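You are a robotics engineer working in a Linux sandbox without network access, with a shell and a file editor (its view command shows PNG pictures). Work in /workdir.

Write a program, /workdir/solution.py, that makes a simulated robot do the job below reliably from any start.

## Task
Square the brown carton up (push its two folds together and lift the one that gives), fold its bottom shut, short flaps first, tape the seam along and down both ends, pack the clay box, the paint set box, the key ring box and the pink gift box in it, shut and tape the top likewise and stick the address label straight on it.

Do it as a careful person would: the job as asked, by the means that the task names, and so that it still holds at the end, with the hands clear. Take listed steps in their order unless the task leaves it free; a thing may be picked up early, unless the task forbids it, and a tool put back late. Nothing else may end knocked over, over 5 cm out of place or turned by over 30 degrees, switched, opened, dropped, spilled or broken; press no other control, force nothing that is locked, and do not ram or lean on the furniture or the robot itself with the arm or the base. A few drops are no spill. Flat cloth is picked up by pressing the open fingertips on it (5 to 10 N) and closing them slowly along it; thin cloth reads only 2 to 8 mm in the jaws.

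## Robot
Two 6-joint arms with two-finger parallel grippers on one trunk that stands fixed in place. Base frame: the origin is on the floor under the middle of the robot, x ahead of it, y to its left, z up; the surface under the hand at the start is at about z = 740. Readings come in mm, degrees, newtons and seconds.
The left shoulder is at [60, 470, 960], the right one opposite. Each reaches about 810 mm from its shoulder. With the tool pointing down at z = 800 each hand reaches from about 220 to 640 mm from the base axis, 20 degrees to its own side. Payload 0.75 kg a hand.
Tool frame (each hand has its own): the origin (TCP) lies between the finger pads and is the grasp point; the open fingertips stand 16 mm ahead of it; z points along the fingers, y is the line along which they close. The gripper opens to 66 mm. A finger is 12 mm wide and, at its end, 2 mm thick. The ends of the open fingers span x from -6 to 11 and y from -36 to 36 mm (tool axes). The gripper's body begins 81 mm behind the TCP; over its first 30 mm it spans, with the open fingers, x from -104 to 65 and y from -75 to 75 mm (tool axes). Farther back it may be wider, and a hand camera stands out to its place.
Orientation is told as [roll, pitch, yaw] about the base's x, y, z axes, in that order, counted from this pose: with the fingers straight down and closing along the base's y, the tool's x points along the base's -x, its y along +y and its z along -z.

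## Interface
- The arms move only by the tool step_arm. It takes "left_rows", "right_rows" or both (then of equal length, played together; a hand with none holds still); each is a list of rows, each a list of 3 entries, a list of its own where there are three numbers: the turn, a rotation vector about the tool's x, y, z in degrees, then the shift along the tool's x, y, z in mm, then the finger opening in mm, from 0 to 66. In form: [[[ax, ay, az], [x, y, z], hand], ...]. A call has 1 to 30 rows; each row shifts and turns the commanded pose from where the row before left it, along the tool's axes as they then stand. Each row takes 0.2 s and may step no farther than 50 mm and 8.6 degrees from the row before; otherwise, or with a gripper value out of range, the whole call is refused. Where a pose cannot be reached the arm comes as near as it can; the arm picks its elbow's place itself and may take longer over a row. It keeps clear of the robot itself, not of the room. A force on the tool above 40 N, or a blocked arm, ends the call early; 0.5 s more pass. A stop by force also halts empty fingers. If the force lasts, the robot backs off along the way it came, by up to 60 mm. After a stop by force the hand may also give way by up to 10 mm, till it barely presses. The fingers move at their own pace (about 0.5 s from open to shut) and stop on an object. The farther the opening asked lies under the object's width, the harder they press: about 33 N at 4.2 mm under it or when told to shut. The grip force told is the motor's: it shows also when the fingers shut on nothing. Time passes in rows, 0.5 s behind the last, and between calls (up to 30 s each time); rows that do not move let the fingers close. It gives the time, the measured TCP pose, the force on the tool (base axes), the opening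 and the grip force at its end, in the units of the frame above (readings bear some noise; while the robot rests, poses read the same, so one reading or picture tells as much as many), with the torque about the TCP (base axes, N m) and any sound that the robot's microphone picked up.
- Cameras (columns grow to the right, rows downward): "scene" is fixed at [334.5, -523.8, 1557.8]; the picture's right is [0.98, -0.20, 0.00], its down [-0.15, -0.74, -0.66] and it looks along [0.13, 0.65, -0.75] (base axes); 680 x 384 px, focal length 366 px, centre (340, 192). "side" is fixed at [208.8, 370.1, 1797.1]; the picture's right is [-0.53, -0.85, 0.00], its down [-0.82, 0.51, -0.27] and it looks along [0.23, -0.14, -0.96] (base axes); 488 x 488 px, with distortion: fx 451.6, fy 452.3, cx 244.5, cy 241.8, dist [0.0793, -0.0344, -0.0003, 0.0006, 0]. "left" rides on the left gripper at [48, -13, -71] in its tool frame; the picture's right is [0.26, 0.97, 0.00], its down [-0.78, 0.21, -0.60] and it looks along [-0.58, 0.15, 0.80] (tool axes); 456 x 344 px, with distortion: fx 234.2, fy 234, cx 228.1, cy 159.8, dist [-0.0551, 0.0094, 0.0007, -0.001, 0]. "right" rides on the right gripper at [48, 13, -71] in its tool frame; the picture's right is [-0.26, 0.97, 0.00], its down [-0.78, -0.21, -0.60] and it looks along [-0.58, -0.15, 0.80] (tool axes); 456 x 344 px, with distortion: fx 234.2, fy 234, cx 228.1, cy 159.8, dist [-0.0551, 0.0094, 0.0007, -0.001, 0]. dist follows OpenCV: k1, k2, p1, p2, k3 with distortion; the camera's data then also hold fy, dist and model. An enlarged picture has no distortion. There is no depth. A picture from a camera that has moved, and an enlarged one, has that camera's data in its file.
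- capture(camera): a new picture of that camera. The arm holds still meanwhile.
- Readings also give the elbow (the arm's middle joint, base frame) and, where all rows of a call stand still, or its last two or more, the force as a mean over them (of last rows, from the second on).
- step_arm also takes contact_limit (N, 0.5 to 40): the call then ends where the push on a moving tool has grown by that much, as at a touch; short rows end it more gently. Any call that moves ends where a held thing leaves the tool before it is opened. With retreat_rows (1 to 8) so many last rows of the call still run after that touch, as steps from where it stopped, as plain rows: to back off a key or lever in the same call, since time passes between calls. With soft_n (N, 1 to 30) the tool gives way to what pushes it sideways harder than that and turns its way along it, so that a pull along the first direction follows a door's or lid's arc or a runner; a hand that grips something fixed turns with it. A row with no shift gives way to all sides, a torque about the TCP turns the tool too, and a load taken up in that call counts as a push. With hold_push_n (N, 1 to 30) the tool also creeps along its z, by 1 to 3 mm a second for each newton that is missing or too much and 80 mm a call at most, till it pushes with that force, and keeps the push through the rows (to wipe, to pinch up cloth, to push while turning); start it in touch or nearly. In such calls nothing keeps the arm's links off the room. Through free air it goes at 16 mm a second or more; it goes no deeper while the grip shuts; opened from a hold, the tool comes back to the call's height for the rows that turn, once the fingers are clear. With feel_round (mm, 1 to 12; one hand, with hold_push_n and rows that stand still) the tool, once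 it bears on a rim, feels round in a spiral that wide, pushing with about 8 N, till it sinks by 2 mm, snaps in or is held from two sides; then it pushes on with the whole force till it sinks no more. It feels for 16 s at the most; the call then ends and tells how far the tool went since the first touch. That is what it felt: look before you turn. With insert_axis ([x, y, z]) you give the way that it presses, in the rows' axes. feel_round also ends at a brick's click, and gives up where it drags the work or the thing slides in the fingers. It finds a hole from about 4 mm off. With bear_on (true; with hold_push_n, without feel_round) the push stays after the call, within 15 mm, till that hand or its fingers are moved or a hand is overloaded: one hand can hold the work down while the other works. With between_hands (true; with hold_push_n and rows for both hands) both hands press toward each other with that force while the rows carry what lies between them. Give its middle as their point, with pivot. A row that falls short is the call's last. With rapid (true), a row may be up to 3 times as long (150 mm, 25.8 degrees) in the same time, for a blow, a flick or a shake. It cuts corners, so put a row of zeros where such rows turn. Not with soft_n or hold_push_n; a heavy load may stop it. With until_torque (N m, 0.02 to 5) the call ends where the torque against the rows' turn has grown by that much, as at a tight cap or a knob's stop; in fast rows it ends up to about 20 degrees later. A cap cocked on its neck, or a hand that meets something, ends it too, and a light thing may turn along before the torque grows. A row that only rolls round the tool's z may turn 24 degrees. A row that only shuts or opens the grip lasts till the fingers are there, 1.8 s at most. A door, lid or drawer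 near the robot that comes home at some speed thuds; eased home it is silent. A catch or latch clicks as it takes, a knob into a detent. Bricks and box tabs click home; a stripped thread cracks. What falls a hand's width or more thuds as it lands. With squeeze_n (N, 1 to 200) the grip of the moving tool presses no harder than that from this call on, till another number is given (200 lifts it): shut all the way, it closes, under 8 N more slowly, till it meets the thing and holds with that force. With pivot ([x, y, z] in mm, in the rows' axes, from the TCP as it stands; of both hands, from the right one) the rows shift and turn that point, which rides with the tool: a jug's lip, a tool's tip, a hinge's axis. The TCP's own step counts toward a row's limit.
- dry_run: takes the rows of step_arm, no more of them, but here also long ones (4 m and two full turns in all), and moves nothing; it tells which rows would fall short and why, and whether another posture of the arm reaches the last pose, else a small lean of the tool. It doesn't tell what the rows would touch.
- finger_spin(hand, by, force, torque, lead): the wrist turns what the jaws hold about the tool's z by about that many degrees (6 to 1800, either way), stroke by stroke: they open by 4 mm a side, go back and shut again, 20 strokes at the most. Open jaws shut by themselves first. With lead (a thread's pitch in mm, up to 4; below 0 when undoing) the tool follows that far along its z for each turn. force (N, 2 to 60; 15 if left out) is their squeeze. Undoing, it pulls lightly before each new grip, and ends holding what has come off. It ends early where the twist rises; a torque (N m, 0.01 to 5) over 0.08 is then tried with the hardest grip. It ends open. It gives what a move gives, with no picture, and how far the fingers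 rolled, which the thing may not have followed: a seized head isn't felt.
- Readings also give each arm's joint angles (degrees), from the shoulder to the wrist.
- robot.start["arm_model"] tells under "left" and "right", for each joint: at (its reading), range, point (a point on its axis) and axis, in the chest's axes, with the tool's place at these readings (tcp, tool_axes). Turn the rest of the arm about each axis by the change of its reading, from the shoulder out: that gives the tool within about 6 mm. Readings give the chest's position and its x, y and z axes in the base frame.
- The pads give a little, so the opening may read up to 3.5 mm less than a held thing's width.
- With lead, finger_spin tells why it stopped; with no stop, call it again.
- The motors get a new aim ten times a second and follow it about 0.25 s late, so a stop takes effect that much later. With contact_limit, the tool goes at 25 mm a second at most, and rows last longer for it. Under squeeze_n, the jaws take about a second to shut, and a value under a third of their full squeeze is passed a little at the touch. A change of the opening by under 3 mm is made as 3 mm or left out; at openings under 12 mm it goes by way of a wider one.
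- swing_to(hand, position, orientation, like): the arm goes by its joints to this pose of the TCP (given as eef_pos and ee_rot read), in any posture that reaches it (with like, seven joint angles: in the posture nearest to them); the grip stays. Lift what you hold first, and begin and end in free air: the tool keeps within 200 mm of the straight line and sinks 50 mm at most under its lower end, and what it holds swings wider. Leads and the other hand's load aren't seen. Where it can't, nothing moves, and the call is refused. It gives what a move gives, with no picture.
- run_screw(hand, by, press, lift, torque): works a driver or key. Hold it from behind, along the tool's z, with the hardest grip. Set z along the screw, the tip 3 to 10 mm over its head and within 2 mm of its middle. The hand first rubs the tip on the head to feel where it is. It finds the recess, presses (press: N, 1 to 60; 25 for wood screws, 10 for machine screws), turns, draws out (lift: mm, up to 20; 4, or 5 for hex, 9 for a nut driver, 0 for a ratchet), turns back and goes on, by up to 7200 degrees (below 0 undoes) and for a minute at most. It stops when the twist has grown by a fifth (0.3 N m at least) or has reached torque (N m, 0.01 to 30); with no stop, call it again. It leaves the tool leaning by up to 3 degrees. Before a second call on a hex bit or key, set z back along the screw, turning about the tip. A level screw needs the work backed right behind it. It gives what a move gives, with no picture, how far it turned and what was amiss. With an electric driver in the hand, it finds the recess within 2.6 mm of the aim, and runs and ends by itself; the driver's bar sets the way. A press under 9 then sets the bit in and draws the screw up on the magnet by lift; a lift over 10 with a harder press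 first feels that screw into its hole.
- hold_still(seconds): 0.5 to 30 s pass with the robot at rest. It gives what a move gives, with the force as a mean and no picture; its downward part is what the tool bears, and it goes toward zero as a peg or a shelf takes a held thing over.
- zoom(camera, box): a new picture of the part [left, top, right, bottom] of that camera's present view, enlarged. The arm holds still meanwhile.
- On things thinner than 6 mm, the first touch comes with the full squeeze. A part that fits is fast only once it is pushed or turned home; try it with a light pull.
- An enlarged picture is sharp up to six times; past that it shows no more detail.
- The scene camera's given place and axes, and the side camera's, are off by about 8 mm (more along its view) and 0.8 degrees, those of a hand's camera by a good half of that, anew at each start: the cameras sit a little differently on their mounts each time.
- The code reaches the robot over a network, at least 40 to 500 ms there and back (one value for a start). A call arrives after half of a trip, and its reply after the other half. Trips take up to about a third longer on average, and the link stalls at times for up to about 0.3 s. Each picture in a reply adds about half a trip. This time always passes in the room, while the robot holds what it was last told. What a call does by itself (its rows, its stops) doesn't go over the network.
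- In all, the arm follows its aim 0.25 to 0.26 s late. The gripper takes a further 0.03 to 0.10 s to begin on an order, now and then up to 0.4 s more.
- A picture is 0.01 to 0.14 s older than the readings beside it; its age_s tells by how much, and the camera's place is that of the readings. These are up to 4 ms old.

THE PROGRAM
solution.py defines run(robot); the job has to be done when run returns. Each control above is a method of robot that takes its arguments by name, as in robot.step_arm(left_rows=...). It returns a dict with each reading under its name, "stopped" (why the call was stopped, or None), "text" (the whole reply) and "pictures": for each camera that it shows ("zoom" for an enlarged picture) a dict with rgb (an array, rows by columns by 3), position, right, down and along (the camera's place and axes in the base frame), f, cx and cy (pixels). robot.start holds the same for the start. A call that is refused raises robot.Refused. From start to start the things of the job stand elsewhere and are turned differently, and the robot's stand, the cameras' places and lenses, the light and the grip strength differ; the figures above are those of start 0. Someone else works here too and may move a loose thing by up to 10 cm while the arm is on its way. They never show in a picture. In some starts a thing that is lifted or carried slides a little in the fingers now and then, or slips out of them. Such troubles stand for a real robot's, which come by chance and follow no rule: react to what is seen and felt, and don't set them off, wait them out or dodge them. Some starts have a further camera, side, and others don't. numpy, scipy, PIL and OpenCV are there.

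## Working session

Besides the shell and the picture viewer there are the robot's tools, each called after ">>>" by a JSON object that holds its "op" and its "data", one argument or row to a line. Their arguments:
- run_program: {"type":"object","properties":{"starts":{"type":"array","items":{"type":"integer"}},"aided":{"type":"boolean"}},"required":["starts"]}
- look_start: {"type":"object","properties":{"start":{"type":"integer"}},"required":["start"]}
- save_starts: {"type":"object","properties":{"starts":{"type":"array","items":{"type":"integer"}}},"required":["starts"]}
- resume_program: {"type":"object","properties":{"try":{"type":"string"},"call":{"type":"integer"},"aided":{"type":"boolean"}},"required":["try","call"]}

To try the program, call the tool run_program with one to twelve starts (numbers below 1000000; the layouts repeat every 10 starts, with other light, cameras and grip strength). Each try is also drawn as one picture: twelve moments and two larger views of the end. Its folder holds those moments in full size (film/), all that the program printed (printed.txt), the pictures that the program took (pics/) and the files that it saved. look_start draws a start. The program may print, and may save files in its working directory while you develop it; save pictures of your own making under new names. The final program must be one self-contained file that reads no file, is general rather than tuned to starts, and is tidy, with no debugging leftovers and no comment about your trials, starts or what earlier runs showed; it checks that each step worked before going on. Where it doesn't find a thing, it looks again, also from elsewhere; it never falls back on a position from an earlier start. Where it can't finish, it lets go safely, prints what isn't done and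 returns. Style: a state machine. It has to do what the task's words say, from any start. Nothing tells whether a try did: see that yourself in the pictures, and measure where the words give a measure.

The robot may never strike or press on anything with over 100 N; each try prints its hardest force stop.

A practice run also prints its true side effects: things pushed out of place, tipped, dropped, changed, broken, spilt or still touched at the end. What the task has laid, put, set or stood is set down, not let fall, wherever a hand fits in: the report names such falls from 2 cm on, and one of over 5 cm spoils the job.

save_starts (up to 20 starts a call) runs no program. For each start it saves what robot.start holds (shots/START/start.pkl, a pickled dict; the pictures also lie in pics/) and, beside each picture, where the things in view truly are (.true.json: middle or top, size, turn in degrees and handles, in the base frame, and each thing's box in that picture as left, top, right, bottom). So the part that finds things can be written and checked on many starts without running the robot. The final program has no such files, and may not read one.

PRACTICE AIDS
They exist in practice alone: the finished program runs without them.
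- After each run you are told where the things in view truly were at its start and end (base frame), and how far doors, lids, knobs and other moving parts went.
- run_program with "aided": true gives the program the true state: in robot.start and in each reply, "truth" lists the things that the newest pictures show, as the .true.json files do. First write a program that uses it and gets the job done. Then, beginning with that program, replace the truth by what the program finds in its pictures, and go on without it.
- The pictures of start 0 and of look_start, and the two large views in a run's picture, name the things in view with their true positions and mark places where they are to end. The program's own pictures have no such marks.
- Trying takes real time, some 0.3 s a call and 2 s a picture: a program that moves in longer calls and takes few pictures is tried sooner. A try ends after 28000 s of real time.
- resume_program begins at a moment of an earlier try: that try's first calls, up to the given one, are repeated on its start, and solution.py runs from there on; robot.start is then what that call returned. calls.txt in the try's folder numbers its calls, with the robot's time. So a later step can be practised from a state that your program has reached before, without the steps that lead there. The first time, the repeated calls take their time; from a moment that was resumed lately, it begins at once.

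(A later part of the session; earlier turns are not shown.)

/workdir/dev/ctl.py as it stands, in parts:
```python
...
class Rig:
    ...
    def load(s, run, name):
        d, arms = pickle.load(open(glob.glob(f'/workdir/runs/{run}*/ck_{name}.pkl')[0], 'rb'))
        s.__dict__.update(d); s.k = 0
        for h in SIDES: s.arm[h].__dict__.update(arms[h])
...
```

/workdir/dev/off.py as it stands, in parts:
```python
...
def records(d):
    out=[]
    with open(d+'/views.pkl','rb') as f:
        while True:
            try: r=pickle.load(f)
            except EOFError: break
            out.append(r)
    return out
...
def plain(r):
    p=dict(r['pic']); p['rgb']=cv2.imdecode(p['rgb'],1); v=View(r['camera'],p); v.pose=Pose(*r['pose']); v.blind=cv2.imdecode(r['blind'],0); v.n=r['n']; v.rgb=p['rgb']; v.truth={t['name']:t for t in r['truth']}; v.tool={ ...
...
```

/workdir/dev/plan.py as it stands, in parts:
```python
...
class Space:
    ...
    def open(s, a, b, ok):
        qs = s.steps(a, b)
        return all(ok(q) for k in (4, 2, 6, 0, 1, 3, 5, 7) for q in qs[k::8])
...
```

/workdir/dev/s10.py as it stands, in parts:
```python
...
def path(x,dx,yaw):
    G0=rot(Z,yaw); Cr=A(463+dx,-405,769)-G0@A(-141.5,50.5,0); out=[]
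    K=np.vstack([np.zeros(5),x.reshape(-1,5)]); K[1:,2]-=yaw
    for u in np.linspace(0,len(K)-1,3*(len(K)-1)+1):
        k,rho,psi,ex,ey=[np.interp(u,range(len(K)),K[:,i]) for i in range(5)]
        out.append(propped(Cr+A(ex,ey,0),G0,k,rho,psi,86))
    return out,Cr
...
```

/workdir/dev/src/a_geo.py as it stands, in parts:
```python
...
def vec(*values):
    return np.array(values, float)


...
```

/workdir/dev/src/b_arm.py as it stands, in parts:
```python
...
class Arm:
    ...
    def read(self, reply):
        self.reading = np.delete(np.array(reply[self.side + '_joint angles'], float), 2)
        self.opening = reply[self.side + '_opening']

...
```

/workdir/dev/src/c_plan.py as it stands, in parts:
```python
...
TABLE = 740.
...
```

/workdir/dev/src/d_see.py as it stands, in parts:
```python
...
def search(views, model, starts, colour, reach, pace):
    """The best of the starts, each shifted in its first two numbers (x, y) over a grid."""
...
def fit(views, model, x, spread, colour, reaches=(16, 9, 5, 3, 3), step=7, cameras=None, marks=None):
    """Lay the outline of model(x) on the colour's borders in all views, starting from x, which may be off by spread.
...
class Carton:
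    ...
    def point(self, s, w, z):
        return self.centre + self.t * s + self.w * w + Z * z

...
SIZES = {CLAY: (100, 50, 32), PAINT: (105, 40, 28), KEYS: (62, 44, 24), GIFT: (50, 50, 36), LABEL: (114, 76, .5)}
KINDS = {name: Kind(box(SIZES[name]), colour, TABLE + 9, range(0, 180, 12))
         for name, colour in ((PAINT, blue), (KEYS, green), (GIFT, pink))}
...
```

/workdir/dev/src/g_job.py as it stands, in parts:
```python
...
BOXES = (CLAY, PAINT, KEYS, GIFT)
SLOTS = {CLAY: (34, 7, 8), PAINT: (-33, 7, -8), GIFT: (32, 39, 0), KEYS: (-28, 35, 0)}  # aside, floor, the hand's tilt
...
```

View /workdir/pics/m.png

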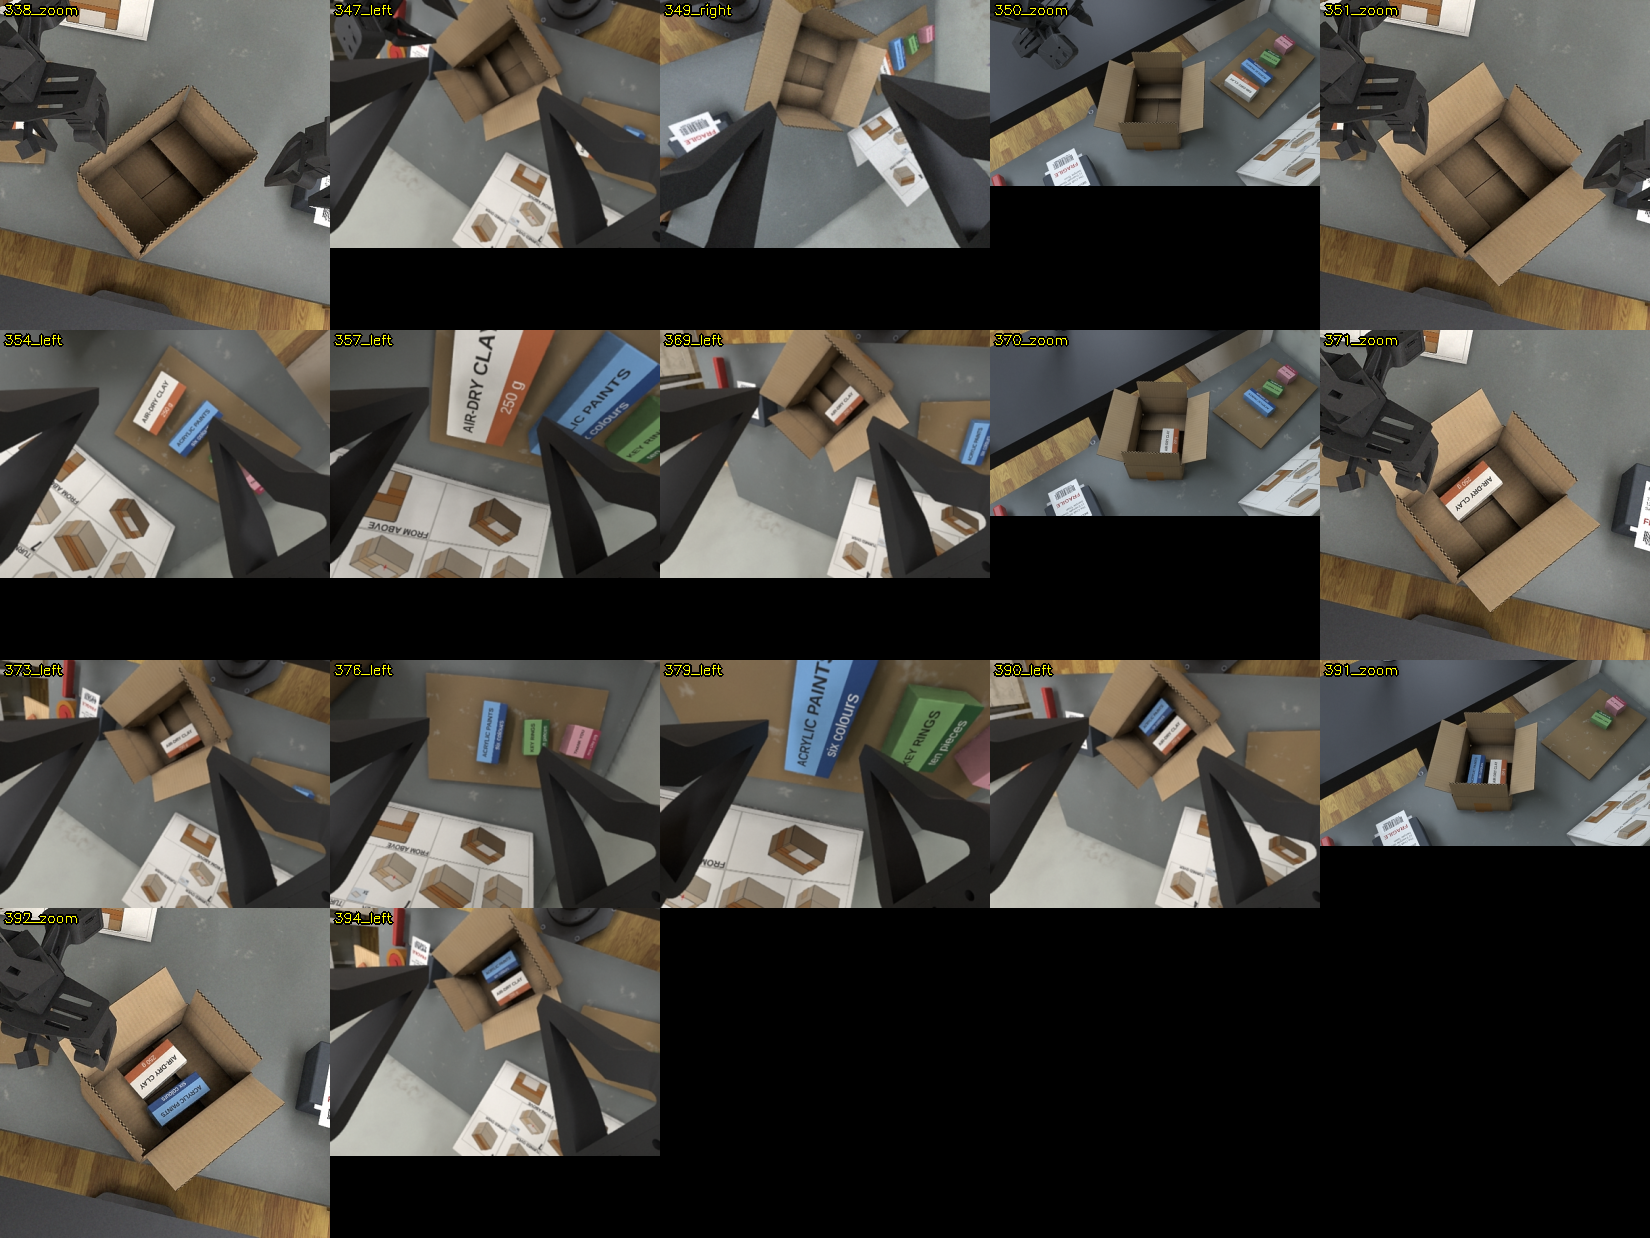

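```bash
cd /workdir; cat dev/off.py; sed -n 500,700p solution.py; sed -n 767,895p solution.py
```

```text
"""offline helpers: load a run's recorded views"""
import glob,pickle,time,sys,itertools,os,json
exec(''.join(open(f).read() for f in sorted(glob.glob('/workdir/dev/src/[a-y]_*.py'))))
np.set_printoptions(precision=2,suppress=True,linewidth=200)
def records(d):
    out=[]
    with open(d+'/views.pkl','rb') as f:
        while True:
            try: r=pickle.load(f)
            except EOFError: break
            out.append(r)
    return out
def rundir(run,st): return glob.glob(f'/workdir/runs/{run:03d}_start{st}')[0]
def rig_of(d):
    class Rb: start=pickle.load(open(d+'/start.pkl','rb'))
    return Rig(Rb)
def view_of(g,r):
    p=dict(r['pic']); p['rgb']=cv2.imdecode(p['rgb'],1)
    for a in g.arm.values(): a.read(r['reply'])
    v=g.prepared(View(r['camera'],p)); v.rgb=p['rgb']; v.n=r['n']; v.truth={t['name']:t for t in r['truth']}; return v
def draw(v,shapes=(),pts=(),blind=True,scale=1,step=4):
    im=np.dstack([v.light*3*c for c in (v.blue,v.green,v.red)]).clip(0,255).astype(np.uint8)
    if blind: im[v.blind>0,0]=160
    im=cv2.resize(im,None,fx=scale,fy=scale,interpolation=cv2.INTER_CUBIC)
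    cols=[(0,255,0),(255,0,255),(0,255,255),(255,255,0),(0,0,255)]
    for i,sh in enumerate(shapes):
        w,wh,o=outline(sh,v.pose.p,step)
        for u in v.project(points_of(sh,w,wh))*scale:
            if np.abs(u).max()<1e4: cv2.circle(im,(int(u[0]),int(u[1])),0 if scale<1.5 else 1,cols[i%5],-1)
    for p in pts:
        u=v.project(np.asarray(p,float))*scale; cv2.drawMarker(im,(int(u[0]),int(u[1])),(0,0,255),0,8,1)
    cv2.putText(im,f'{getattr(v,"n","")} {v.camera}',(3,12),0,.45,(0,255,255),1)
    return im
def mosaic(ims,cols,w=456,path='/workdir/pics/m.png'):
    ims=[cv2.resize(im,(w,int(im.shape[0]*w/im.shape[1])),interpolation=cv2.INTER_AREA) for im in ims]; rows=[]
    for i in range(0,len(ims),cols):
        r=ims[i:i+cols]; h=max(x.shape[0] for x in r)
        rows.append(np.hstack([np.pad(x,((0,h-x.shape[0]),(0,0),(0,0))) for x in r]+[np.zeros((h,w,3),np.uint8)]*(cols-len(r))))
    cv2.imwrite(path,np.vstack(rows))
STARTS=list(range(10))+[15,18]
def calibrated(st,run=89):
    d=rundir(run,st); g=rig_of(d); R=records(d); fn=f'/tmp/cal_{run}_{st}.pkl'
    if not os.path.exists(fn):
        V=[view_of(g,r) for r in R if r['state']=='cal']
        T={t['name']:t for r in R for t in r['truth']}['brown carton']
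        x0=vec(*T['centre'][:2],T['yaw']+180,2); f=g.fit_errors(V,x0+vec(12,-15,1,0)); print(st,f.x[:3]-x0[:3],round(f.share,2),f.count,g.left.seat,g.right.seat)
        pickle.dump((g.camera_error,{h:(g.arm[h].offset,g.arm[h].seat) for h in SIDES},f.x[:3]),open(fn,'wb'))
    g.camera_error,off,g.x=pickle.load(open(fn,'rb'))
    for h in SIDES: g.arm[h].offset,g.arm[h].seat=off[h]
    g.T={t['name']:t for r in R for t in r['truth']}
    return g,R
def truth_block(t): 
    s=vec(*t['size']); return posed([solid(-s/2,s/2)],vec(*t['centre']),rot(Z,t['yaw']))
BOXN=['clay box','paint set box','key ring box','pink gift box']
def plain(r):
    p=dict(r['pic']); p['rgb']=cv2.imdecode(p['rgb'],1); v=View(r['camera'],p); v.pose=Pose(*r['pose']); v.blind=cv2.imdecode(r['blind'],0); v.n=r['n']; v.rgb=p['rgb']; v.truth={t['name']:t for t in r['truth']}; v.tool={h:Pose(*x) for h,x in r['tool'].items()}; v.reply=r['reply']; v.state=r['state']; return v
def true_grasp(v):
    t=v.truth['red tape gun']; hand=v.tool[RIGHT]; u=hand.R.T@(vec(*t['centre'])-vec(*t['handles'][0]))
    sl=math.degrees(math.atan2(u[0],u[2])); give=math.degrees(math.atan2(-u[1],math.hypot(u[0],u[2])))-10.25
    G=Grasp(sl,0,0,give).gun.R; nip=G.T@(NIP-(hand.R.T@(vec(*t['centre'])-hand.p)-G@vec(48.5,17,0)))
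    return vec(sl,nip[0],nip[2],give,nip[1])
def heat(a,lo,hi): return cv2.applyColorMap((np.nan_to_num(ramp(a,lo,hi))*255).astype(np.uint8),cv2.COLORMAP_TURBO)
CORNERS = np.array([[i, j, k] for i in (0, 1) for j in (0, 1) for k in (0, 1)], float)
EDGES = np.array([(a, b) for a in CORNERS for b in CORNERS if (b - a).sum() == 1 and (b >= a).all()])


def solid(low, high):
    return np.vstack([low, np.diag(np.subtract(high, low))]).astype(float)


def posed(shape, origin, R):
    shape = np.asarray(shape) @ R.T
    shape[:, 0] += origin
    return shape


def points_of(shape, which, where):
    return shape[which, 0] + np.einsum('nk,nkd->nd', where, shape[which, 1:])


def struck(shape, eye, points):
    """Whether the ray from the eye through each point meets the shape."""
    inverses = np.linalg.inv(shape[:, 1:])
    start = np.einsum('sd,sdk->sk', eye - shape[:, 0], inverses)[:, None]
    along = (points - eye) @ inverses + 1e-12
    a, b = -start / along, (1 - start) / along
    near, far = np.minimum(a, b).max(2), np.maximum(a, b).min(2)
    return ((near < far) & (far > 0)).any(0)


def outline(shape, eye, step):
    """Points of the shape's outline as seen from the eye: solid, place in it, outward direction."""
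    which, where, along = [], [], []
    for i, block in enumerate(shape):
        for a, b in EDGES:
            edge = (b - a) @ block[1:]
            count = int(norm(edge) / step)
            if count:
                which.append(np.full(count, i))
                where.append(a + np.outer((np.arange(count) + .5) / count, b - a))
                along.append(np.tile(edge, (count, 1)))
    which, where = np.concatenate(which), np.vstack(where)
    points = points_of(shape, which, where)
    out = np.cross(np.vstack(along), points - eye)
    out /= norm(out, axis=1)[:, None] + 1e-9
    ahead, behind = (struck(shape, eye, points + out * .3 * sign) | struck(shape, eye, points + out * 4 * sign)
                     for sign in (1, -1))
    rim = ahead != behind
    return which[rim], where[rim], np.where(ahead[:, None], -out, out)[rim]


def ramp(value, low, high):
    return np.clip((value - low) / (high - low), 0, 1)


class View:
    """A picture with its camera's place, and its colours balanced on what is grey in it."""

    def __init__(self, camera, picture):
        self.camera = camera
        self.focus = vec(picture['f'], picture.get('fy', picture['f']))
        self.centre = vec(picture['cx'], picture['cy'])
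        self.lens = picture.get('dist')
        u, _, v = np.linalg.svd(np.column_stack([picture[k] for k in ('right', 'down', 'along')]))
        self.told = self.pose = Pose(np.array(picture['position'], float), u @ v)
        rgb = cv2.GaussianBlur(picture['rgb'].astype(np.float32), (0, 0), .7) + 1
        sample = rgb[::4, ::4].reshape(-1, 3)
        share = sample / sample.sum(1, keepdims=True)
        grey = (np.ptp(share, axis=1) < .085) & (sample.mean(1) > 60) & (sample.max(1) < 245)
        if grey.mean() > .05:
            rgb /= 3 * np.median(share[grey], 0).astype(np.float32)
        self.light = rgb.mean(2)
        self.red, self.green, self.blue = np.moveaxis(rgb / (3 * self.light[..., None]), 2, 0)
        self.blind = np.zeros(self.light.shape, np.uint8)
        self.ground = np.median(sample.mean(1)[sample.mean(1) > 60])
        self.inks = {}

    def project(self, points, pose=None):
        pose = pose or self.pose
        v = (points - pose.p) @ pose.R
        xy = v[..., :2] / np.maximum(v[..., 2:], 1)
        if self.lens is not None:
            k1, k2, p1, p2, k3 = self.lens
            r2 = np.minimum((xy ** 2).sum(-1, keepdims=True), 3)
            skew = 2 * (xy[..., :1] * p2 + xy[..., 1:] * p1)
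            xy = xy * (1 + r2 * (k1 + r2 * (k2 + r2 * k3)) + skew) + r2 * vec(p2, p1)
        return xy * self.focus + self.centre

    def cover(self, points):
        """Blind the part of the picture behind the hull of these points."""
        points = points[(points - self.pose.p) @ self.pose.R[:, 2] > 8]
        if len(points) > 2:
            cv2.fillConvexPoly(self.blind, cv2.convexHull(np.clip(self.project(points), -4e3, 4e3).astype(np.int32)), 1)

    def ink(self, colour):
        """How well each pixel has the colour, from 0 to 1; not a number where that cannot be told."""
        if colour not in self.inks:
            self.inks[colour] = np.where(self.blind, np.nan, colour(self)).astype(np.float32)
        return self.inks[colour]

    def sample(self, colour, pixels):
        flat = (pixels - .5).astype(np.float32).reshape(len(pixels), -1, 2)
        ink = cv2.remap(self.ink(colour), flat[..., 0], flat[..., 1], cv2.INTER_LINEAR, borderValue=np.nan)
        return ink.reshape(pixels.shape[:-1])

    def edges(self, shape, colour, reach, step):
        """For the outline's points: the colour's nearest border within `reach` mm across the outline."""
        which, where, out = outline(shape, self.pose.p, step)
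        points = points_of(shape, which, where)
        pixels = self.project(points)
        across = self.project(points + out) - pixels
        scale = norm(across, axis=1) + 1e-9
        across /= scale[:, None]
        pace = max(.5, reach * np.median(scale) / 40) if len(points) else 1
        span = int(max(reach * np.median(scale), 2.5) / pace) if len(points) else 1
        offsets = np.arange(-span - 6, span + 7) * pace
        ink = self.sample(colour, pixels[:, None] + offsets[:, None] * across[:, None])
        seen = np.isfinite(ink[:, [span, span + 12]]).all(1)
        drop = np.nan_to_num((ink[:, 3:-9] - ink[:, 9:-3]) * (ink[:, 12:] < .45) * (ink[:, :-12] > .4))
        offsets = offsets[6:-6]
        best = (drop * np.exp(-.5 * (offsets / offsets[-1]) ** 2)).argmax(1)
        peak = drop[np.arange(len(drop)), best]
        weights = np.maximum(drop - .5 * peak[:, None], 0) * (np.abs(np.arange(len(offsets)) - best[:, None]) < 6)
        borders = pixels + across * ((weights @ offsets) / (weights.sum(1) + 1e-9))[:, None]
        found = peak > .3
        return Edges(which[found], where[found], borders[found], (across / scale[:, None])[found], (seen | found).sum())


class Edges(NamedTuple):
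    which: np.ndarray
    where: np.ndarray
    pixels: np.ndarray
    across: np.ndarray  # mm outward for a pixel to the right and one down
    expected: int


class Fit(NamedTuple):
    x: np.ndarray
    doubt: np.ndarray  # how far off each number may be
    share: float  # of the outline in view, the part that lies on a border of the colour
    count: int  # the number of outline points in that part


def kraft(view):
    warm = view.red - view.blue
    return np.where((view.light < 52) & (warm < .1), np.nan, ramp(warm, .02, .14))


def search(views, model, starts, colour, reach, pace):
    """The best of the starts, each shifted in its first two numbers (x, y) over a grid."""
    ticks = np.arange(-int(reach / pace), int(reach / pace) + 1) * pace
    shifts = np.stack(np.meshgrid(ticks, ticks, [0.]), -1).reshape(-1, 1, 3)
    best = (-np.inf, None)
    for x in starts:
        shape, score = model(x), 0
        for view in views:
            which, where, out = outline(shape, view.pose.p, 2 * pace)
            points = points_of(shape, which, where) + shifts
            inside, outside = (view.sample(colour, view.project(points + out * sign * pace)) for sign in (-1, 1))
            score = score + np.nansum([inside - .5, .5 - outside, inside * (1 - outside)], (0, 2))
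        i = int(np.argmax(score))
        if score[i] > best[0]:
            best = (score[i], x + np.append(shifts[i, 0, :2], np.zeros(len(x) - 2)))
    return best[1]


def fit(views, model, x, spread, colour, reaches=(16, 9, 5, 3, 3), step=7, cameras=None, marks=None):
    """Lay the outline of model(x) on the colour's borders in all views, starting from x, which may be off by spread.

    With cameras(x), x moves the cameras too; marks() then gives further misses to make small."""
    x, spread = np.array(x, float), np.array(spread, float)
    likely = x.copy()
    cameras = cameras or (lambda _: [view.pose for view in views])

    def misses(x):
        shape = model(x)
        return np.concatenate([((view.project(points_of(shape, e.which, e.where), pose) - e.pixels) * e.across).sum(1)
                               for view, pose, e in zip(views, cameras(x), edges)] + ([marks()] if marks else []))

    for reach in reaches:
        for view, pose in zip(views, cameras(x)):
            view.pose = pose
        edges = [view.edges(model(x), colour, reach, step) for view in views]
        miss, noise = misses(x), max(.6, reach / 5)
        slopes = np.column_stack([(misses(x + h) - miss) / 1e-3 for h in np.diag(spread * 1e-3)])
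        change, pull = np.zeros(len(x)), (likely - x) / spread
        for loose in (4, 2, 1, 1, 1):
            weights = 1 / (1 + ((miss + slopes @ change) / (noise * loose)) ** 2) ** 1.5 / (3 * noise) ** 2
            normal = slopes.T @ (slopes * weights[:, None]) + np.eye(len(x))
            change = np.linalg.solve(normal, pull - slopes.T @ (weights * miss))
        x += change * spread
    for view, pose in zip(views, cameras(x)):
        view.pose = pose
    count = int((np.abs(misses(x)[:sum(len(e.which) for e in edges)]) < 2).sum())
    doubt = np.sqrt(np.diag(np.linalg.inv(normal))) * spread
    return Fit(x, doubt, count / max(1, sum(e.expected for e in edges)), count)


# --------------------------------------------------------------------------------------------------- the things' shapes

LENGTH, WIDTH, CARD, FLAP = 220., 150., 3.5, 75.  # the carton inside, its card, its flaps
HINGES = (47., 50.5)  # of the short and the long flaps, from the middle of the walls

def lying_carton(x):
    return Carton(LYING, *x).shape


def green_over(view):
    return view.green - (view.red + view.blue) / 2


def blue(view):
    return ramp(view.blue - view.red, .03, .11)


def green(view):
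    return ramp(green_over(view), .025, .07)


def pink(view):
    """Pale pink burns out in bright light, so there a trace of it is enough."""
    tint = -green_over(view) - .2 * np.abs(view.red - view.blue)
    return np.maximum(ramp(tint, .012, .032), ramp(tint, -.002, .006) * ramp(view.light, 225, 245))


def red(view):
    return ramp(view.red - view.green - .6 * (view.green - view.blue), .12, .26)


def white(view):
    return ramp(view.light / view.ground, 1.2, 1.6) * ramp(-np.abs(green_over(view)), -.05, -.03) * (1 - blue(view))


def white_and_orange(view):
    warm = view.red - view.blue
    return np.maximum(white(view), ramp(-green_over(view), .01, .035) * ramp(warm, .17, .22) * (1 - pink(view)))


def brightness(view):
    return view.light


def warmth(view):
    return np.where(view.light < 22, np.nan, view.red - view.blue)


def amber(view):
    return ramp(warmth(view), .23, .31)


def disc(centre, radius, thickness=1):
    bar = [solid((-radius, -.2 * radius, -thickness), (radius, .2 * radius, 0))]
    return np.vstack([posed(bar, centre, rot(Z, angle)) for angle in np.arange(0, 180, 22.5)])


def box(size):
    return np.array([solid(vec(*size) * vec(-.5, -.5, 0), vec(*size) * vec(.5, .5, 1))])


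class Kind(NamedTuple):
    """A thing that lies flat: its shape in its colour, the height of its origin, and the headings it may have."""
    shape: np.ndarray
    colour: object
    height: float
    headings: range

    def at(self, x):
        """x: the origin's x and y, the heading, the origin's height."""
        return posed(self.shape, vec(x[0], x[1], x[3]), rot(Z, x[2]))


CLAY, PAINT, KEYS, GIFT = 'clay box', 'paint set box', 'key ring box', 'pink gift box'
LABEL, GUN, BOARD = 'address label', 'tape gun', 'board'
SIZES = {CLAY: (100, 50, 32), PAINT: (105, 40, 28), KEYS: (62, 44, 24), GIFT: (50, 50, 36), LABEL: (114, 76, .5)}
KINDS = {name: Kind(box(SIZES[name]), colour, TABLE + 9, range(0, 180, 12))
         for name, colour in ((PAINT, blue), (KEYS, green), (GIFT, pink))}
KINDS[CLAY] = Kind(np.array([solid((-50, -25, 31), (50, 25, 32))]), white_and_orange, TABLE + 9, range(0, 180, 12))
KINDS[BOARD] = Kind(box((330, 200, 9)), kraft, TABLE, range(0, 180, 6))
KINDS[LABEL] = Kind(box(SIZES[LABEL]), white, TABLE + 75, range(-60, 61, 10))
# The gun's frame: the origin in the handle where it is gripped, x toward the roller, y toward the roll.
HANDLE, ROLLER = solid((-100, -11, -13.5), (25, 10, 13.5)), vec(190, -33.5, 0)
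KINDS[GUN] = Kind(np.vstack([[HANDLE], disc(vec(85.5, 26, 25), 37)]), red, TABLE + 29, range(-60, 61, 6))
HANDLE_AND_TAPE = np.vstack([[HANDLE, [(133, 51, -24), (46, -90, 0), (0, 0, 48), (1, .5, 0)]],
                             disc(vec(85.5, 26, 24), 53.5, 48), disc(ROLLER + Z * 24, 12, 48)])


def hanging_label(x):
    """x: the held edge's x and y, the heading, the held edge's height, and by how much the free end droops."""
    edge, shape = vec(x[0], x[1], x[3]), []
    for share in (.2, .65, .95, 1.05):
        R = rot(Z, x[2]) @ rot(Y, 24 + x[4] * share)
        shape.append(posed([solid((0, -38, -.5), (28.5, 38, 0))], edge, R)[0])
        edge = edge + R[:, 0] * 28.5
    return np.array(shape)


def locate(views, name, near, reach):
    """Find a thing within reach of a point."""
    kind = KINDS[name]
    x = search(views, kind.at, [vec(*near[:2], a, kind.height) for a in kind.headings], kind.colour, reach, 7)
    return fit(views, kind.at, x, (15, 15, 12, 3), kind.colour, (12, 8, 5, 3, 3), step=5)


def locate_carton(views, guesses):
    """Find the carton near the first of several guesses, or near the best of the others. All have the same stance."""
    stance = guesses[0].stance
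    spread = (15, 15, 8, 10, .1, .1, .1, .1) if stance == LYING else (15, 15, 8, 8, 20, 20, 20, 20)

    def model(x):
        return Carton(stance, *x).shape

    def fitted(some):
        starts = [guess.numbers + np.eye(8)[2] * turn for guess in some for turn in (0, -8, 8, -18, 18)]
        return fit(views, model, search(views, model, starts, kraft, 130, 9), spread, kraft, (16, 12, 8, 5, 3, 3))

    results = [fitted(some) for some in (guesses[:1], guesses[1:]) if some]
    return max(results, key=lambda result: result.share + .04 * (result is results[0]))


def room_taken(name, x):
    """The block that a thing takes up; the label's includes its feeder."""
    whole = {LABEL: [solid((-57, -60, 0), (86, 60, 1))], GUN: [solid((-101, -46, 0), (206, 80, 29))]}
    return bounds(posed(whole.get(name, KINDS[name].shape), vec(x[0], x[1], x[3]), rot(Z, x[2])), x[2])


# ------------------------------------------------------------------------------------------------- the robot as a whole

PARKED = {side: Pose(vec(330, -MIRROR[side] * 440, 1060), DOWN, 66) for side in SIDES}
GATES = {1: vec(28, 0, 84, 30, 15, -30), -1: vec(28, 0, 104, -20, -15, 20)}
TIP_CORNERS = np.array([(8, 32.4, 16), (8, -32.4, 16)])
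```

```bash
cd /workdir; sed -n 895,1018p solution.py; sed -n 301,392p solution.py; ls runs/124_start118 | head -50 | tr '\n' ' '
```

```text
def nudged(pose, error):
    """The pose turned and shifted along its own axes by six numbers."""
    return Pose(pose.p + pose.R @ error[3:], pose.R @ from_rotvec(error[:3]))


class Rig(Arms):
    """The arms with their cameras and with what they know to be in the way."""

    def __init__(self, robot):
        super().__init__(robot)
        start = robot.start
        self.fixed = {name: View(name, picture) for name, picture in start['pictures'].items() if name not in SIDES}
        self.camera_error = {name: np.zeros(6) for name in start['pictures']}
        self.mount = {}
        for side in SIDES:
            R = Rotation.from_euler('xyz', start[side + '_ee_rot'], degrees=True).as_matrix() @ DOWN
            camera = View(side, start['pictures'][side]).told
            self.mount[side] = Pose(R.T @ (camera.p - start[side + '_eef_pos']), R.T @ camera.R)
        self.obstacles = {}

    def blocks(self, but=()):
        return ROOM + [block for name, block in self.obstacles.items() if name not in but]

    def space(self, side, jaw):
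        return Space(self.arm[side], self.arm[OTHER[side]], self.blocks(), jaw)

    def go_posture(self, side, q, jaw=None, step=42, turn=7.5):
        """Go through free air to a posture with the wrist bent as it is now."""
        arm = self.arm[side]
        jaw = arm.jaw if jaw is None else jaw
        for tries_left in (2, 1, 0):
            try:
                if arm.adrift:
                    self.swing(side, arm.posture)
                way = self.space(side, max(jaw, arm.jaw)).way(arm.posture, q)
                return self.play({side: joint_path(arm, way, jaw, step, turn)})
            except Stopped:
                if not tries_left or arm.has_dropped:
                    raise
                step, turn = step / 2, turn / 1.5

    def bend_wrist(self, side, bent, **pace):
        """Have the wrist bent down (1) or up (-1). It swings through its stretched posture high over the table."""
        if self.arm[side].posture[4] * bent < 0:
            self.go_posture(side, GATES[-bent], **pace)
            self.swing(side, GATES[bent])

    def go(self, side, pose, bent=1):
        postures = self.arm[side].postures(pose, bent, margin=2)
        if not postures:
            raise Unreachable(f'the {side} hand cannot reach {pose.p.round()}')
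        self.bend_wrist(side, bent)
        self.go_posture(side, postures[0], pose.jaw)

    def camera_pose(self, view):
        """Where the view's camera truly was."""
        pose = view.told
        if view.camera in SIDES:
            arm, mount = self.arm[view.camera], self.mount[view.camera]
            tool = arm.at(view.reading + arm.offset)
            pose = Pose(tool.p + tool.R @ mount.p, tool.R @ mount.R)
        return nudged(pose, self.camera_error[view.camera])

    def prepared(self, view):
        """The view with its camera put right and the robot's own parts blinded out."""
        if view.camera in SIDES:
            arm, mount = self.arm[view.camera], self.mount[view.camera]
            R = view.told.R @ mount.R.T
            view.reading = nearest(inverse(arm.side, Pose(view.told.p - R @ mount.p, R)) or [arm.reading], arm.reading)
        view.pose = self.camera_pose(view)
        for arm in self.arm.values():
            pose = arm.pose
            halo = vec(1, 1, 1) * (2 * CORNERS - 1)[:, None] * (1.5 if arm.side == view.camera else 4)
            for finger in fingers(arm.opening):
                view.cover((finger + halo).reshape(-1, 3) @ pose.R.T + pose.p)
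            if arm.side != view.camera:
                centres, radii, _ = arm_balls(arm.side, arm.q, arm.opening, EMPTY)
                ring = np.array([view.pose.R @ vec(cos(a), sin(a), 0) for a in range(0, 360, 30)])
                for centre, radius in zip(centres[12:], radii[12:]):
                    view.cover(centre + ring * (radius + 3))
        return view

    def picture(self, camera):
        return self.prepared(View(camera, self.call('capture', camera=camera)['pictures'][camera]))

    def close_ups(self, point, size):
        """Enlarged pictures of the fixed cameras round a point, from those that have it in view."""
        views = []
        for name, whole in self.fixed.items():
            pose = self.camera_pose(whole)
            middle, corner = whole.project(point, pose), whole.light.shape[::-1]
            half = whole.focus[0] * size / 2 / norm(point - pose.p)
            if (middle > 0).all() and (middle < corner).all():
                box = np.concatenate([np.maximum(middle - half, 0), np.minimum(middle + half, corner)])
                reply = self.call('zoom', camera=name, box=[int(v) for v in box])
                views.append(self.prepared(View(name, reply['pictures']['zoom'])))
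        return views

    def viewpoint(self, side, point, bearing, slope, spin, distance):
        """The pose whose camera sees the point from this bearing and slope, a little above its picture's middle."""
        gaze = -(rot(Z, bearing) @ vec(cos(slope), 0, sin(slope)))
        camera = axes_zy(gaze, rot(Z, bearing) @ -X + Z * 1e-3) @ rot(Z, spin) @ rot(X, -13)
        R = camera @ self.mount[side].R.T
        return Pose(point - gaze * distance - R @ self.mount[side].p, R, 66)

    def look(self, side, point, bearing, slope, distance):
        """A picture of the point by the hand's camera, from as near the given side as the arm can get; or none."""
        arm, space = self.arm[side], self.space(side, 66)
        for turned in (0, 20, -20, 45, -45):
            poses = [self.viewpoint(side, point, bearing + turned, slope, spin, distance)
                     for spin in range(-180, 180, 15)]
            postures = [q for pose in poses for q in arm.postures(pose, 1, 10)
                        if q[2] > 45 and (space.room(q) > (25, 0)).all()]
            if postures:
                self.bend_wrist(side, 1)
                self.go_posture(side, nearest(postures, arm.postures(PARKED[side], 1)[0]), 66)
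                return [self.picture(side)]
        return []

    def park(self, *sides):
        for side in sides:
            self.go(side, PARKED[side])

class Arms:
    """Both arms, moved through the robot's calls."""

    def __init__(self, robot):
        self.robot = robot
        self.reply = robot.start
        self.arm = {side: Arm(side, robot.start) for side in SIDES}
        self.left, self.right = self.arm[LEFT], self.arm[RIGHT]

    def call(self, name, **arguments):
        try:
            reply = getattr(self.robot, name)(**arguments)
        except self.robot.Refused as refusal:
            reply = self.reply if name == 'hold_still' else self.call('hold_still', seconds=.5)
            reply = {**reply, 'stopped': f'{name} was refused: {refusal}'}
        if 'time_s' in reply:
            self.reply = reply
            for arm in self.arm.values():
                arm.read(reply)
            if reply['stopped'] or 'out of reach' in reply['text']:
                for arm in self.arm.values():
                    arm.adopt()
                raise Stopped(reply['stopped'] or 'out of reach')
        return reply

    def heard(self, sound):
        return any(sound in line.split('heard')[1] for line in self.reply['text'].split('\n') if 'heard' in line)

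    def play(self, paths, **options):
        for side, path in paths.items():
            self.arm[side].check(path)
        count = max(map(len, paths.values()))
        for first in range(0, count, 30):
            rows = range(first, min(count, first + 30))
            self.call('step_arm', **options, **{side + '_rows': [self.arm[side].row(path[min(i, len(path) - 1)])
                                                                for i in rows] for side, path in paths.items()})

    def move(self, side, *poses, step=20, turn=6, **options):
        self.play({side: self.arm[side].line(poses, step, turn)}, **options)

    def move_both(self, *pairs, step=20, turn=6, **options):
        """Both hands pass each pair of poses (left, right) at the same time."""
        paths, last = {LEFT: [], RIGHT: []}, (self.left.aim, self.right.aim)
        for pair in pairs:
            pair = [filled(b, a) for a, b in zip(last, pair)]
            rows = max(rows_between(a, b, step, turn) for a, b in zip(last, pair))
            for side, a, b in zip(SIDES, last, pair):
                paths[side] += between(a, b, rows)
            last = pair
        self.play(paths, **options)

    def shift(self, side, *shifts, **options):
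        """Move on by each shift in turn, without pushing."""
        aim = self.arm[side].aim.having(push=ZERO)
        self.move(side, *[aim.shifted(total) for total in np.cumsum(shifts, 0)], **options)

    def grip(self, side, jaw, **options):
        self.play({side: [self.arm[side].aim.having(jaw=jaw)] * 3}, **options)

    def swing(self, side, q):
        """Go by the joints to a posture. This also tells the robot the whole command anew."""
        arm = self.arm[side]
        arm.way, arm.bias = np.clip((q - arm.q) / 2, -1, 1), np.zeros(6)
        arm.posture, arm.aim = q, arm.at(q).having(jaw=arm.jaw, push=ZERO)
        arm.command = arm.lead()
        rpy = Rotation.from_matrix(arm.command.R @ DOWN).as_euler('xyz', degrees=True)
        self.call('swing_to', hand=side, position=arm.command.p.round(2).tolist(),
                  orientation=rpy.round(3).tolist(), like=np.insert(q - arm.offset, 2, 0).round(1).tolist())
        arm.adrift = False

    def settle(self, *sides, within=1.2):
        """Take up what is left between aim and reading while the hands are in free air."""
        for _ in range(3):
            astray = [self.arm[side] for side in sides if norm(self.arm[side].pose.p - self.arm[side].aim.p) > within]
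            if not astray:
                return
            for arm in astray:
                error = arm.posture - arm.q
                off = np.abs(error) > vec(.08, .1, .1, .25, .25, .5)
                arm.bias[off] += .8 * error[off]
                arm.way[off] = np.sign(error[off])
            self.play({arm.side: [arm.aim] for arm in astray})


# ------------------------------------------------------------------------------------------------------------- planning

TABLE = 740.
STAND = Block((0, 0, 435), (400, 1400, 800))
ROOM = [Block((1000, 0, TABLE - 40), (1600, 1600, 80)), STAND,
        Block((755, 350, 873), (230, 420, 270)), Block((500, 780, 1000), (2000, 260, 2000))]


calls.txt ck_100_stand_up_196.4.pkl ck_109_true_up_226.4.pkl ck_120_true_up_254.5.pkl ck_126_crease_259.3.pkl ck_132_shut_280.8.pkl ck_152_fetch_gun_326.7.pkl ck_164_tape_first_end_359.9.pkl ck_193_tape_seam_409.6.pkl ck_208_tape_last_end_450.7.pkl ck_233_return_gun_491.3.pkl ck_241_inspect_tape_516.1.pkl ck_255_flip_536.8.pkl ck_274_spread_584.8.pkl ck_288_spread_616.3.pkl ck_294_take_box_621.5.pkl ck_305_put_box_640.8.pkl ck_310_inspect_box_654.0.pkl ck_316_take_box_658.8.pkl ck_325_put_box_671.8.pkl ck_330_inspect_box_686.6.pkl ck_336_take_box_691.4.pkl ck_348_put_box_707.0.pkl ck_353_inspect_box_720.2.pkl ck_359_take_box_724.3.pkl ck_371_put_box_740.3.pkl ck_376_inspect_box_752.9.pkl ck_382_take_box_757.3.pkl ck_382_true_up_757.3.pkl ck_388_crease_761.9.pkl ck_394_shut_784.7.pkl ck_415_fetch_gun_832.8.pkl ck_428_tape_first_end_867.2.pkl ck_457_tape_seam_917.6.pkl ck_46_survey_87.8.pkl ck_472_tape_last_end_958.5.pkl ck_502_return_gun_1004.4.pkl ck_510_inspect_tape_1029.2.pkl ck_524_recover_1050.6.pkl ck_528_shut_1060.4.pkl ck_548_fetch_gun_1100.3.pkl ck_560_tape_first_end_1133.0.pkl ck_592_tape_seam_1185.6.pkl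 ck_607_tape_last_end_1225.5.pkl ck_62_slide_121.5.pkl ck_637_return_gun_1271.8.pkl ck_645_inspect_tape_1296.4.pkl ck_659_fetch_label_1317.9.pkl ck_73_slide_142.5.pkl ck_79_square_146.9.pkl 
```

```bash
cd /workdir; cat > /tmp/inbox.py <<'E'
import sys
exec(open('/workdir/dev/off.py').read())
sys.modules['_sol']=sys.modules['__main__']
which=sys.argv[1]
res={n:[] for n in BOXES}
for d in sorted(glob.glob('/workdir/runs/12[134]_*')):
    if not os.path.exists(d+'/views.pkl'): continue
    R=[r for r in records(d) if r['state']=='inspect_box']
    cks=sorted(glob.glob(d+'/ck_*.pkl'),key=lambda f:(int(os.path.basename(f).split('_')[1]),os.path.getmtime(f)))
    line=os.path.basename(d)
    for a,b in zip(cks,cks[1:]):
        if 'inspect_box' not in a: continue
        n0,n1=[int(os.path.basename(f).split('_')[1]) for f in (a,b)]
        A,B=pickle.load(open(a,'rb'))[0],pickle.load(open(b,'rb'))[0]
        name=A['unpacked'][0]
        if name in B['unpacked']: continue
        carton=B['carton']; V=[plain(r) for r in R if n0<r['n']<=n1]
        T={}
        for v in V: T.update(v.truth)
        if name not in T or 'brown carton inside' not in T: continue
        views={'last':V[-1:],'left':[v for v in V if v.camera=='left'],'all':V}[which]
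        aside,floor,_=SLOTS[name]; kind=KINDS[name]
        start=vec(*carton.point(0,aside,0)[:2],carton.heading,TABLE+floor)
        x=search(views,kind.at,[start],kind.colour,24,4)
        r=fit(views,kind.at,x,(8,8,5,1.5),kind.colour,(9,5,3,3),step=4)
        O=vec(*T['brown carton inside'].get('top',T['brown carton inside'].get('centre'))); tb=vec(*T[name]['centre'])
        e=vec(*r.x[:2],0)-carton.point(0,0,0); et=tb-O
        row=(e@carton.t,et@carton.t,e@carton.w,et@carton.w,r.share,r.count,r.x[3]-tb[2]+SIZES[name][2]/2,(r.x[2]-T[name]['yaw']+45)%90-45)
        res[name].append(row); line+=' | %5.1f %5.1f %.2f'%(row[0],row[1],row[4])
    print(line,flush=True)
for n,r in res.items():
    r=np.array(r); ds=r[:,0]-r[:,1]; dw=r[:,2]-r[:,3]
    print(n,len(r),'ds %.1f+-%.1f max %.1f'%(ds.mean(),ds.std(),abs(ds).max()),'dw %.1f+-%.1f max %.1f'%(dw.mean(),dw.std(),abs(dw).max()),'share min %.2f med %.2f'%(r[:,4].min(),np.median(r[:,4])),'dz %.1f'%r[:,6].mean(),'dyaw %.1f'%r[:,7].std(),'true s %.1f+-%.1f'%(r[:,1].mean(),r[:,1].std()))
E
(python3 /tmp/inbox.py last > /tmp/o_last.txt 2>&1 &  python3 /tmp/inbox.py all > /tmp/o_all.txt 2>&1; wait); cat /tmp/o_last.txt; tail -4 /tmp/o_all.txt
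```

```text
121_start105
121_start108
121_start90
121_start91
121_start92
121_start93
121_start94
121_start95
121_start96
121_start97
121_start98
121_start99
123_start118
123_start90 |  -3.7   2.6 0.88 |  -2.6   3.9 0.53 |   2.1   6.0 0.63 |  -1.0   2.7 0.72
123_start91 |  -3.5   2.9 0.91 | -10.9  -4.2 0.64 |  -1.1   2.8 0.68 |  -4.4  -0.1 0.74
123_start92 |  -9.0  -0.1 0.53 |  -8.9   0.1 0.48 |  -3.1   2.8 0.63 |  -0.3   2.6 0.51
123_start93 |  -5.3   1.5 0.61 |  -4.5   3.6 0.73 |  -0.3   3.5 0.57 |  -0.9   2.6 0.60
123_start94 |  -5.3   2.1 0.58 |  -9.7  -1.4 0.65 |  -3.3   0.3 0.57 |   0.5   5.5 0.60
123_start95 |  -7.8   3.3 0.95 | -13.0  -3.5 0.63 |  -7.2   0.5 0.68 |  -6.2  -1.2 0.44
123_start96 | -10.0  -2.1 0.58 | -10.6  -1.0 0.62 |  -1.8   2.3 0.54 |  -3.8  -0.2 0.50
123_start97 |  -6.7  -0.0 0.93 |  -7.4  -1.6 0.55 |  -0.7   2.6 0.66 |  -2.2   2.0 0.75
123_start99 |  -3.2   1.9 0.95 |  -6.5   2.3 0.50 |   1.0   3.9 0.52 |   3.3   6.5 0.61
124_start108 | -10.9  -1.1 0.53 |  -4.2   5.5 0.47 |   3.2   6.9 0.60 |  -2.9  -0.5 0.61
124_start115 |  -3.2   5.1 0.89 |  -5.6   0.2 0.54 |  -2.3   2.9 0.68 |  -3.0   2.5 0.81
124_start118 | -14.1  -3.0 0.57 | -13.8  -0.0 0.55 |  -6.7   2.8 0.48 |  -7.2  -1.5 0.43
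124_start88 |  -8.4  -2.6 0.58 | -12.4  -3.0 0.55 |  -3.9   2.5 0.62 |  -6.0  -3.4 0.45
124_start92 |  -1.6   1.5 0.58 |  -6.6  -0.2 0.63 |  -0.9   1.9 0.52 |  -4.8  -2.6 0.59
124_start94 |   1.6   4.4 0.65 |  -5.4   1.1 0.63 |   1.4   5.1 0.57 |  -0.1   3.8 0.64
124_start96 |  -6.5   0.2 0.93 |  -5.2   2.3 0.61 |   1.7   5.6 0.63 |  -0.8   3.8 0.72
124_start97 |  -7.0   0.5 0.89 |  -8.8  -1.7 0.82 |  -5.0  -1.1 0.69 |  -2.5   0.6 0.60
124_start98 |  -8.3  -0.3 0.49 | -10.6  -1.7 0.56 |  -6.3   0.5 0.60 |  -3.8   0.8 0.68
124_start99 |   0.9   3.9 0.96 |   0.6   6.3 0.61 |   0.5   3.5 0.48 |   0.8   4.6 0.59
clay box 19 ds -7.0+-2.4 max 11.1 dw -0.8+-1.5 max 4.1 share min 0.49 med 0.65 dz -5.9 dyaw 0.5 true s 1.1+-2.3
paint set box 19 ds -8.0+-1.9 max 13.8 dw -2.6+-1.4 max 7.1 share min 0.47 med 0.61 dz -4.3 dyaw 1.4 true s 0.4+-2.9
key ring box 19 ds -4.6+-1.8 max 9.5 dw 1.6+-1.5 max 3.6 share min 0.48 med 0.60 dz -2.2 dyaw 1.9 true s 2.9+-2.0
pink gift box 19 ds -3.9+-1.0 max 5.7 dw 0.4+-2.0 max 3.7 share min 0.43 med 0.60 dz -0.9 dyaw 2.0 true s 1.5+-2.7
clay box 19 ds -5.6+-2.0 max 9.7 dw -0.9+-0.9 max 2.1 share min 0.40 med 0.74 dz -4.8 dyaw 0.5 true s 1.1+-2.3
paint set box 19 ds -5.0+-2.0 max 8.8 dw -0.6+-0.6 max 1.6 share min 0.28 med 0.53 dz -3.0 dyaw 0.8 true s 0.4+-2.9
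key ring box 19 ds -4.3+-1.0 max 5.9 dw 0.9+-1.2 max 3.0 share min 0.42 med 0.62 dz -2.2 dyaw 1.1 true s 2.9+-2.0
pink gift box 19 ds -3.4+-0.9 max 4.7 dw -0.1+-1.2 max 3.3 share min 0.38 med 0.70 dz -0.4 dyaw 1.7 true s 1.5+-2.7
```

```bash
cd /workdir; sed -n 700,765p solution.py; cat > /tmp/inbox2.py <<'E'
import sys
exec(open('/workdir/dev/off.py').read())
sys.modules['_sol']=sys.modules['__main__']
out=[]
for d in sorted(glob.glob('/workdir/runs/12[34]_*')):
    if not os.path.exists(d+'/views.pkl'): continue
    RR=records(d); R=[r for r in RR if r['state']=='inspect_box']
    cks=sorted(glob.glob(d+'/ck_*.pkl'),key=lambda f:(int(os.path.basename(f).split('_')[1]),os.path.getmtime(f)))
    for a,b in zip(cks,cks[1:]):
        if 'inspect_box' not in a: continue
        n0,n1=[int(os.path.basename(f).split('_')[1]) for f in (a,b)]
        A,B=pickle.load(open(a,'rb'))[0],pickle.load(open(b,'rb'))[0]
        name=A['unpacked'][0]
        if name in B['unpacked']: continue
        out.append((os.path.basename(d),name,A['carton'],B['carton'],[r for r in R if n0<r['n']<=n1]))
pickle.dump(out,open('/tmp/inbox.pkl','wb'))
S={n:[] for n in BOXES}
for d,name,c0,c1,R in out:
    T={t['name']:t for r in R for t in r['truth']}
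    W=[k for k in ('brown carton','brown carton back wall','brown carton left wall','brown carton right wall') if k in T]
    if 'brown carton back wall' in T and 'brown carton' in T: O=(vec(*T['brown carton']['centre'])+T['brown carton back wall']['centre'])/2
    elif len(W)>=3: O=(vec(*T['brown carton left wall']['centre'])+T['brown carton right wall']['centre'])/2
    else: continue
    t=c1.t; b=vec(*T[name]['centre'])
    S[name].append(((b-O)@t,(c0.point(0,0,0)-O)@t,(c1.point(0,0,0)-O)@t,(b-c0.point(0,0,0))@t,c1.skew,T.get('brown carton left wall',{}).get('now',np.nan),b[2]-SIZES[name][2]/2-TABLE,T[name].get('tilt',0)))
for n,r in S.items(): r=np.array(r,float); print(n,len(r),'box-O, c0-O, c1-O, box-c0, skew, true skew, floor, tilt',np.nanmean(r,0),np.nanstd(r,0))
E
python3 /tmp/inbox2.py
```

```text
def tube(skew, upper=(0, 0, 0, 0), lower=(0, 0, 0, 0)):
    """The carton round the middle of its front wall, with x toward its left end, y out of that wall, z along the tube.

    `skew` is 90 when it is square; the flaps (left, back, right, front) are folded inward by the angles given."""
    side = WIDTH * vec(-cos(skew), -sin(skew), 0)
    corners = [X * LENGTH / 2, X * LENGTH / 2 + side, side - X * LENGTH / 2, -X * LENGTH / 2]
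    shape = []
    for i, corner in enumerate(corners):
        run, hinge = corners[(i + 1) % 4] - corner, HINGES[i % 2]
        along = unit(run)
        out = vec(-along[1], along[0], 0)
        shape.append((corner - Z * hinge, run, Z * 2 * hinge, out * CARD))
        for up, fold in ((Z, upper[i]), (-Z, lower[i])):
            face = (out * cos(fold) + up * sin(fold)) * CARD
            shape.append((corner + along * 3 + up * hinge + (out * CARD - face) / 2, run - along * 6,
                          (up * cos(fold) - out * sin(fold)) * FLAP, face))
    return np.array(shape)


LYING, UPTURNED, UPRIGHT = 'lying', 'upturned', 'upright'
WAIST = {UPTURNED: TABLE + 126, UPRIGHT: TABLE + 52.5}


class Carton:
    """Where the carton is and how it is folded.

    x, y: the middle of its plan or, while it lies, of the wall that it lies on. t points along its length to the left
    end, w across it to the back. The flaps are the upper ones (left, back, right, front), folded inward."""

    def __init__(self, stance, x, y, heading, skew=90., *flaps):
        self.stance, self.heading, self.skew, self.flaps = stance, heading, skew, flaps or (0, 0, 0, 0)
        self.numbers = vec(x, y, heading, skew, *self.flaps)
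        self.centre, self.t, self.w = vec(x, y, 0), rot(Z, heading) @ X, rot(Z, heading) @ -Y
        if stance != LYING:
            self.short_hinge, self.long_hinge = (WAIST[stance] + hinge for hinge in HINGES)
            self.top = self.long_hinge + 2

    def point(self, s, w, z):
        return self.centre + self.t * s + self.w * w + Z * z

    def folded(self, *flaps, skew=None):
        return Carton(self.stance, *self.numbers[:3], skew or self.skew, *flaps)

    def toward(self, other, share):
        return Carton(self.stance, *(self.numbers + (other.numbers - self.numbers) * share))

    @property
    def shape(self):
        if self.stance == LYING:
            return posed(tube(self.skew), self.point(0, 0, TABLE + CARD), np.column_stack([self.t, -Z, -self.w]))
        origin = self.point(WIDTH / 2 * cos(self.skew), -WIDTH / 2 * sin(self.skew), WAIST[self.stance])
        return posed(tube(self.skew, self.flaps, [90 * (self.stance == UPRIGHT)] * 4), origin, rot(Z, self.heading))

    @property
    def block(self):
        return bounds(self.shape, self.heading)


def bounds(shape, yaw):
    """The upright block round a shape, down to the table."""
    corners = (shape[:, :1] + CORNERS @ shape[:, 1:]).reshape(-1, 3) @ rot(Z, yaw)
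    low, high = np.append(corners[:, :2].min(0), TABLE), corners.max(0)
    return Block(rot(Z, yaw) @ (low + high) / 2, high - low, yaw)

clay box 19 box-O, c0-O, c1-O, box-c0, skew, true skew, floor, tilt [-2.07 -2.86 -1.15  0.79 92.43   nan 13.05  3.05] [2.42 1.55 1.5  2.88 0.55  nan 3.68 1.5 ]
paint set box 19 box-O, c0-O, c1-O, box-c0, skew, true skew, floor, tilt [-2.88 -1.44 -1.05 -1.44 92.44   nan 11.32  1.47] [2.92 1.59 1.51 2.9  0.6   nan 3.8  1.23]
key ring box 19 box-O, c0-O, c1-O, box-c0, skew, true skew, floor, tilt [-0.49 -2.01 -1.08  1.52 92.39   nan 37.21  0.68] [2.01 1.37 1.51 2.32 0.54  nan 3.65 1.13]
pink gift box 19 box-O, c0-O, c1-O, box-c0, skew, true skew, floor, tilt [-1.62 -2.91 -1.04  1.29 92.37   nan 40.05  0.63] [2.71 1.57 1.44 2.67 0.6   nan 2.63 1.49]/tmp/inbox2.py:26: RuntimeWarning: Mean of empty slice
  for n,r in S.items(): r=np.array(r,float); print(n,len(r),'box-O, c0-O, c1-O, box-c0, skew, true skew, floor, tilt',np.nanmean(r,0),np.nanstd(r,0))
numpy/lib/_nanfunctions_impl.py:2015: RuntimeWarning: Degrees of freedom <= 0 for slice.
  var = nanvar(a, axis=axis, dtype=dtype, out=out, ddof=ddof,
```

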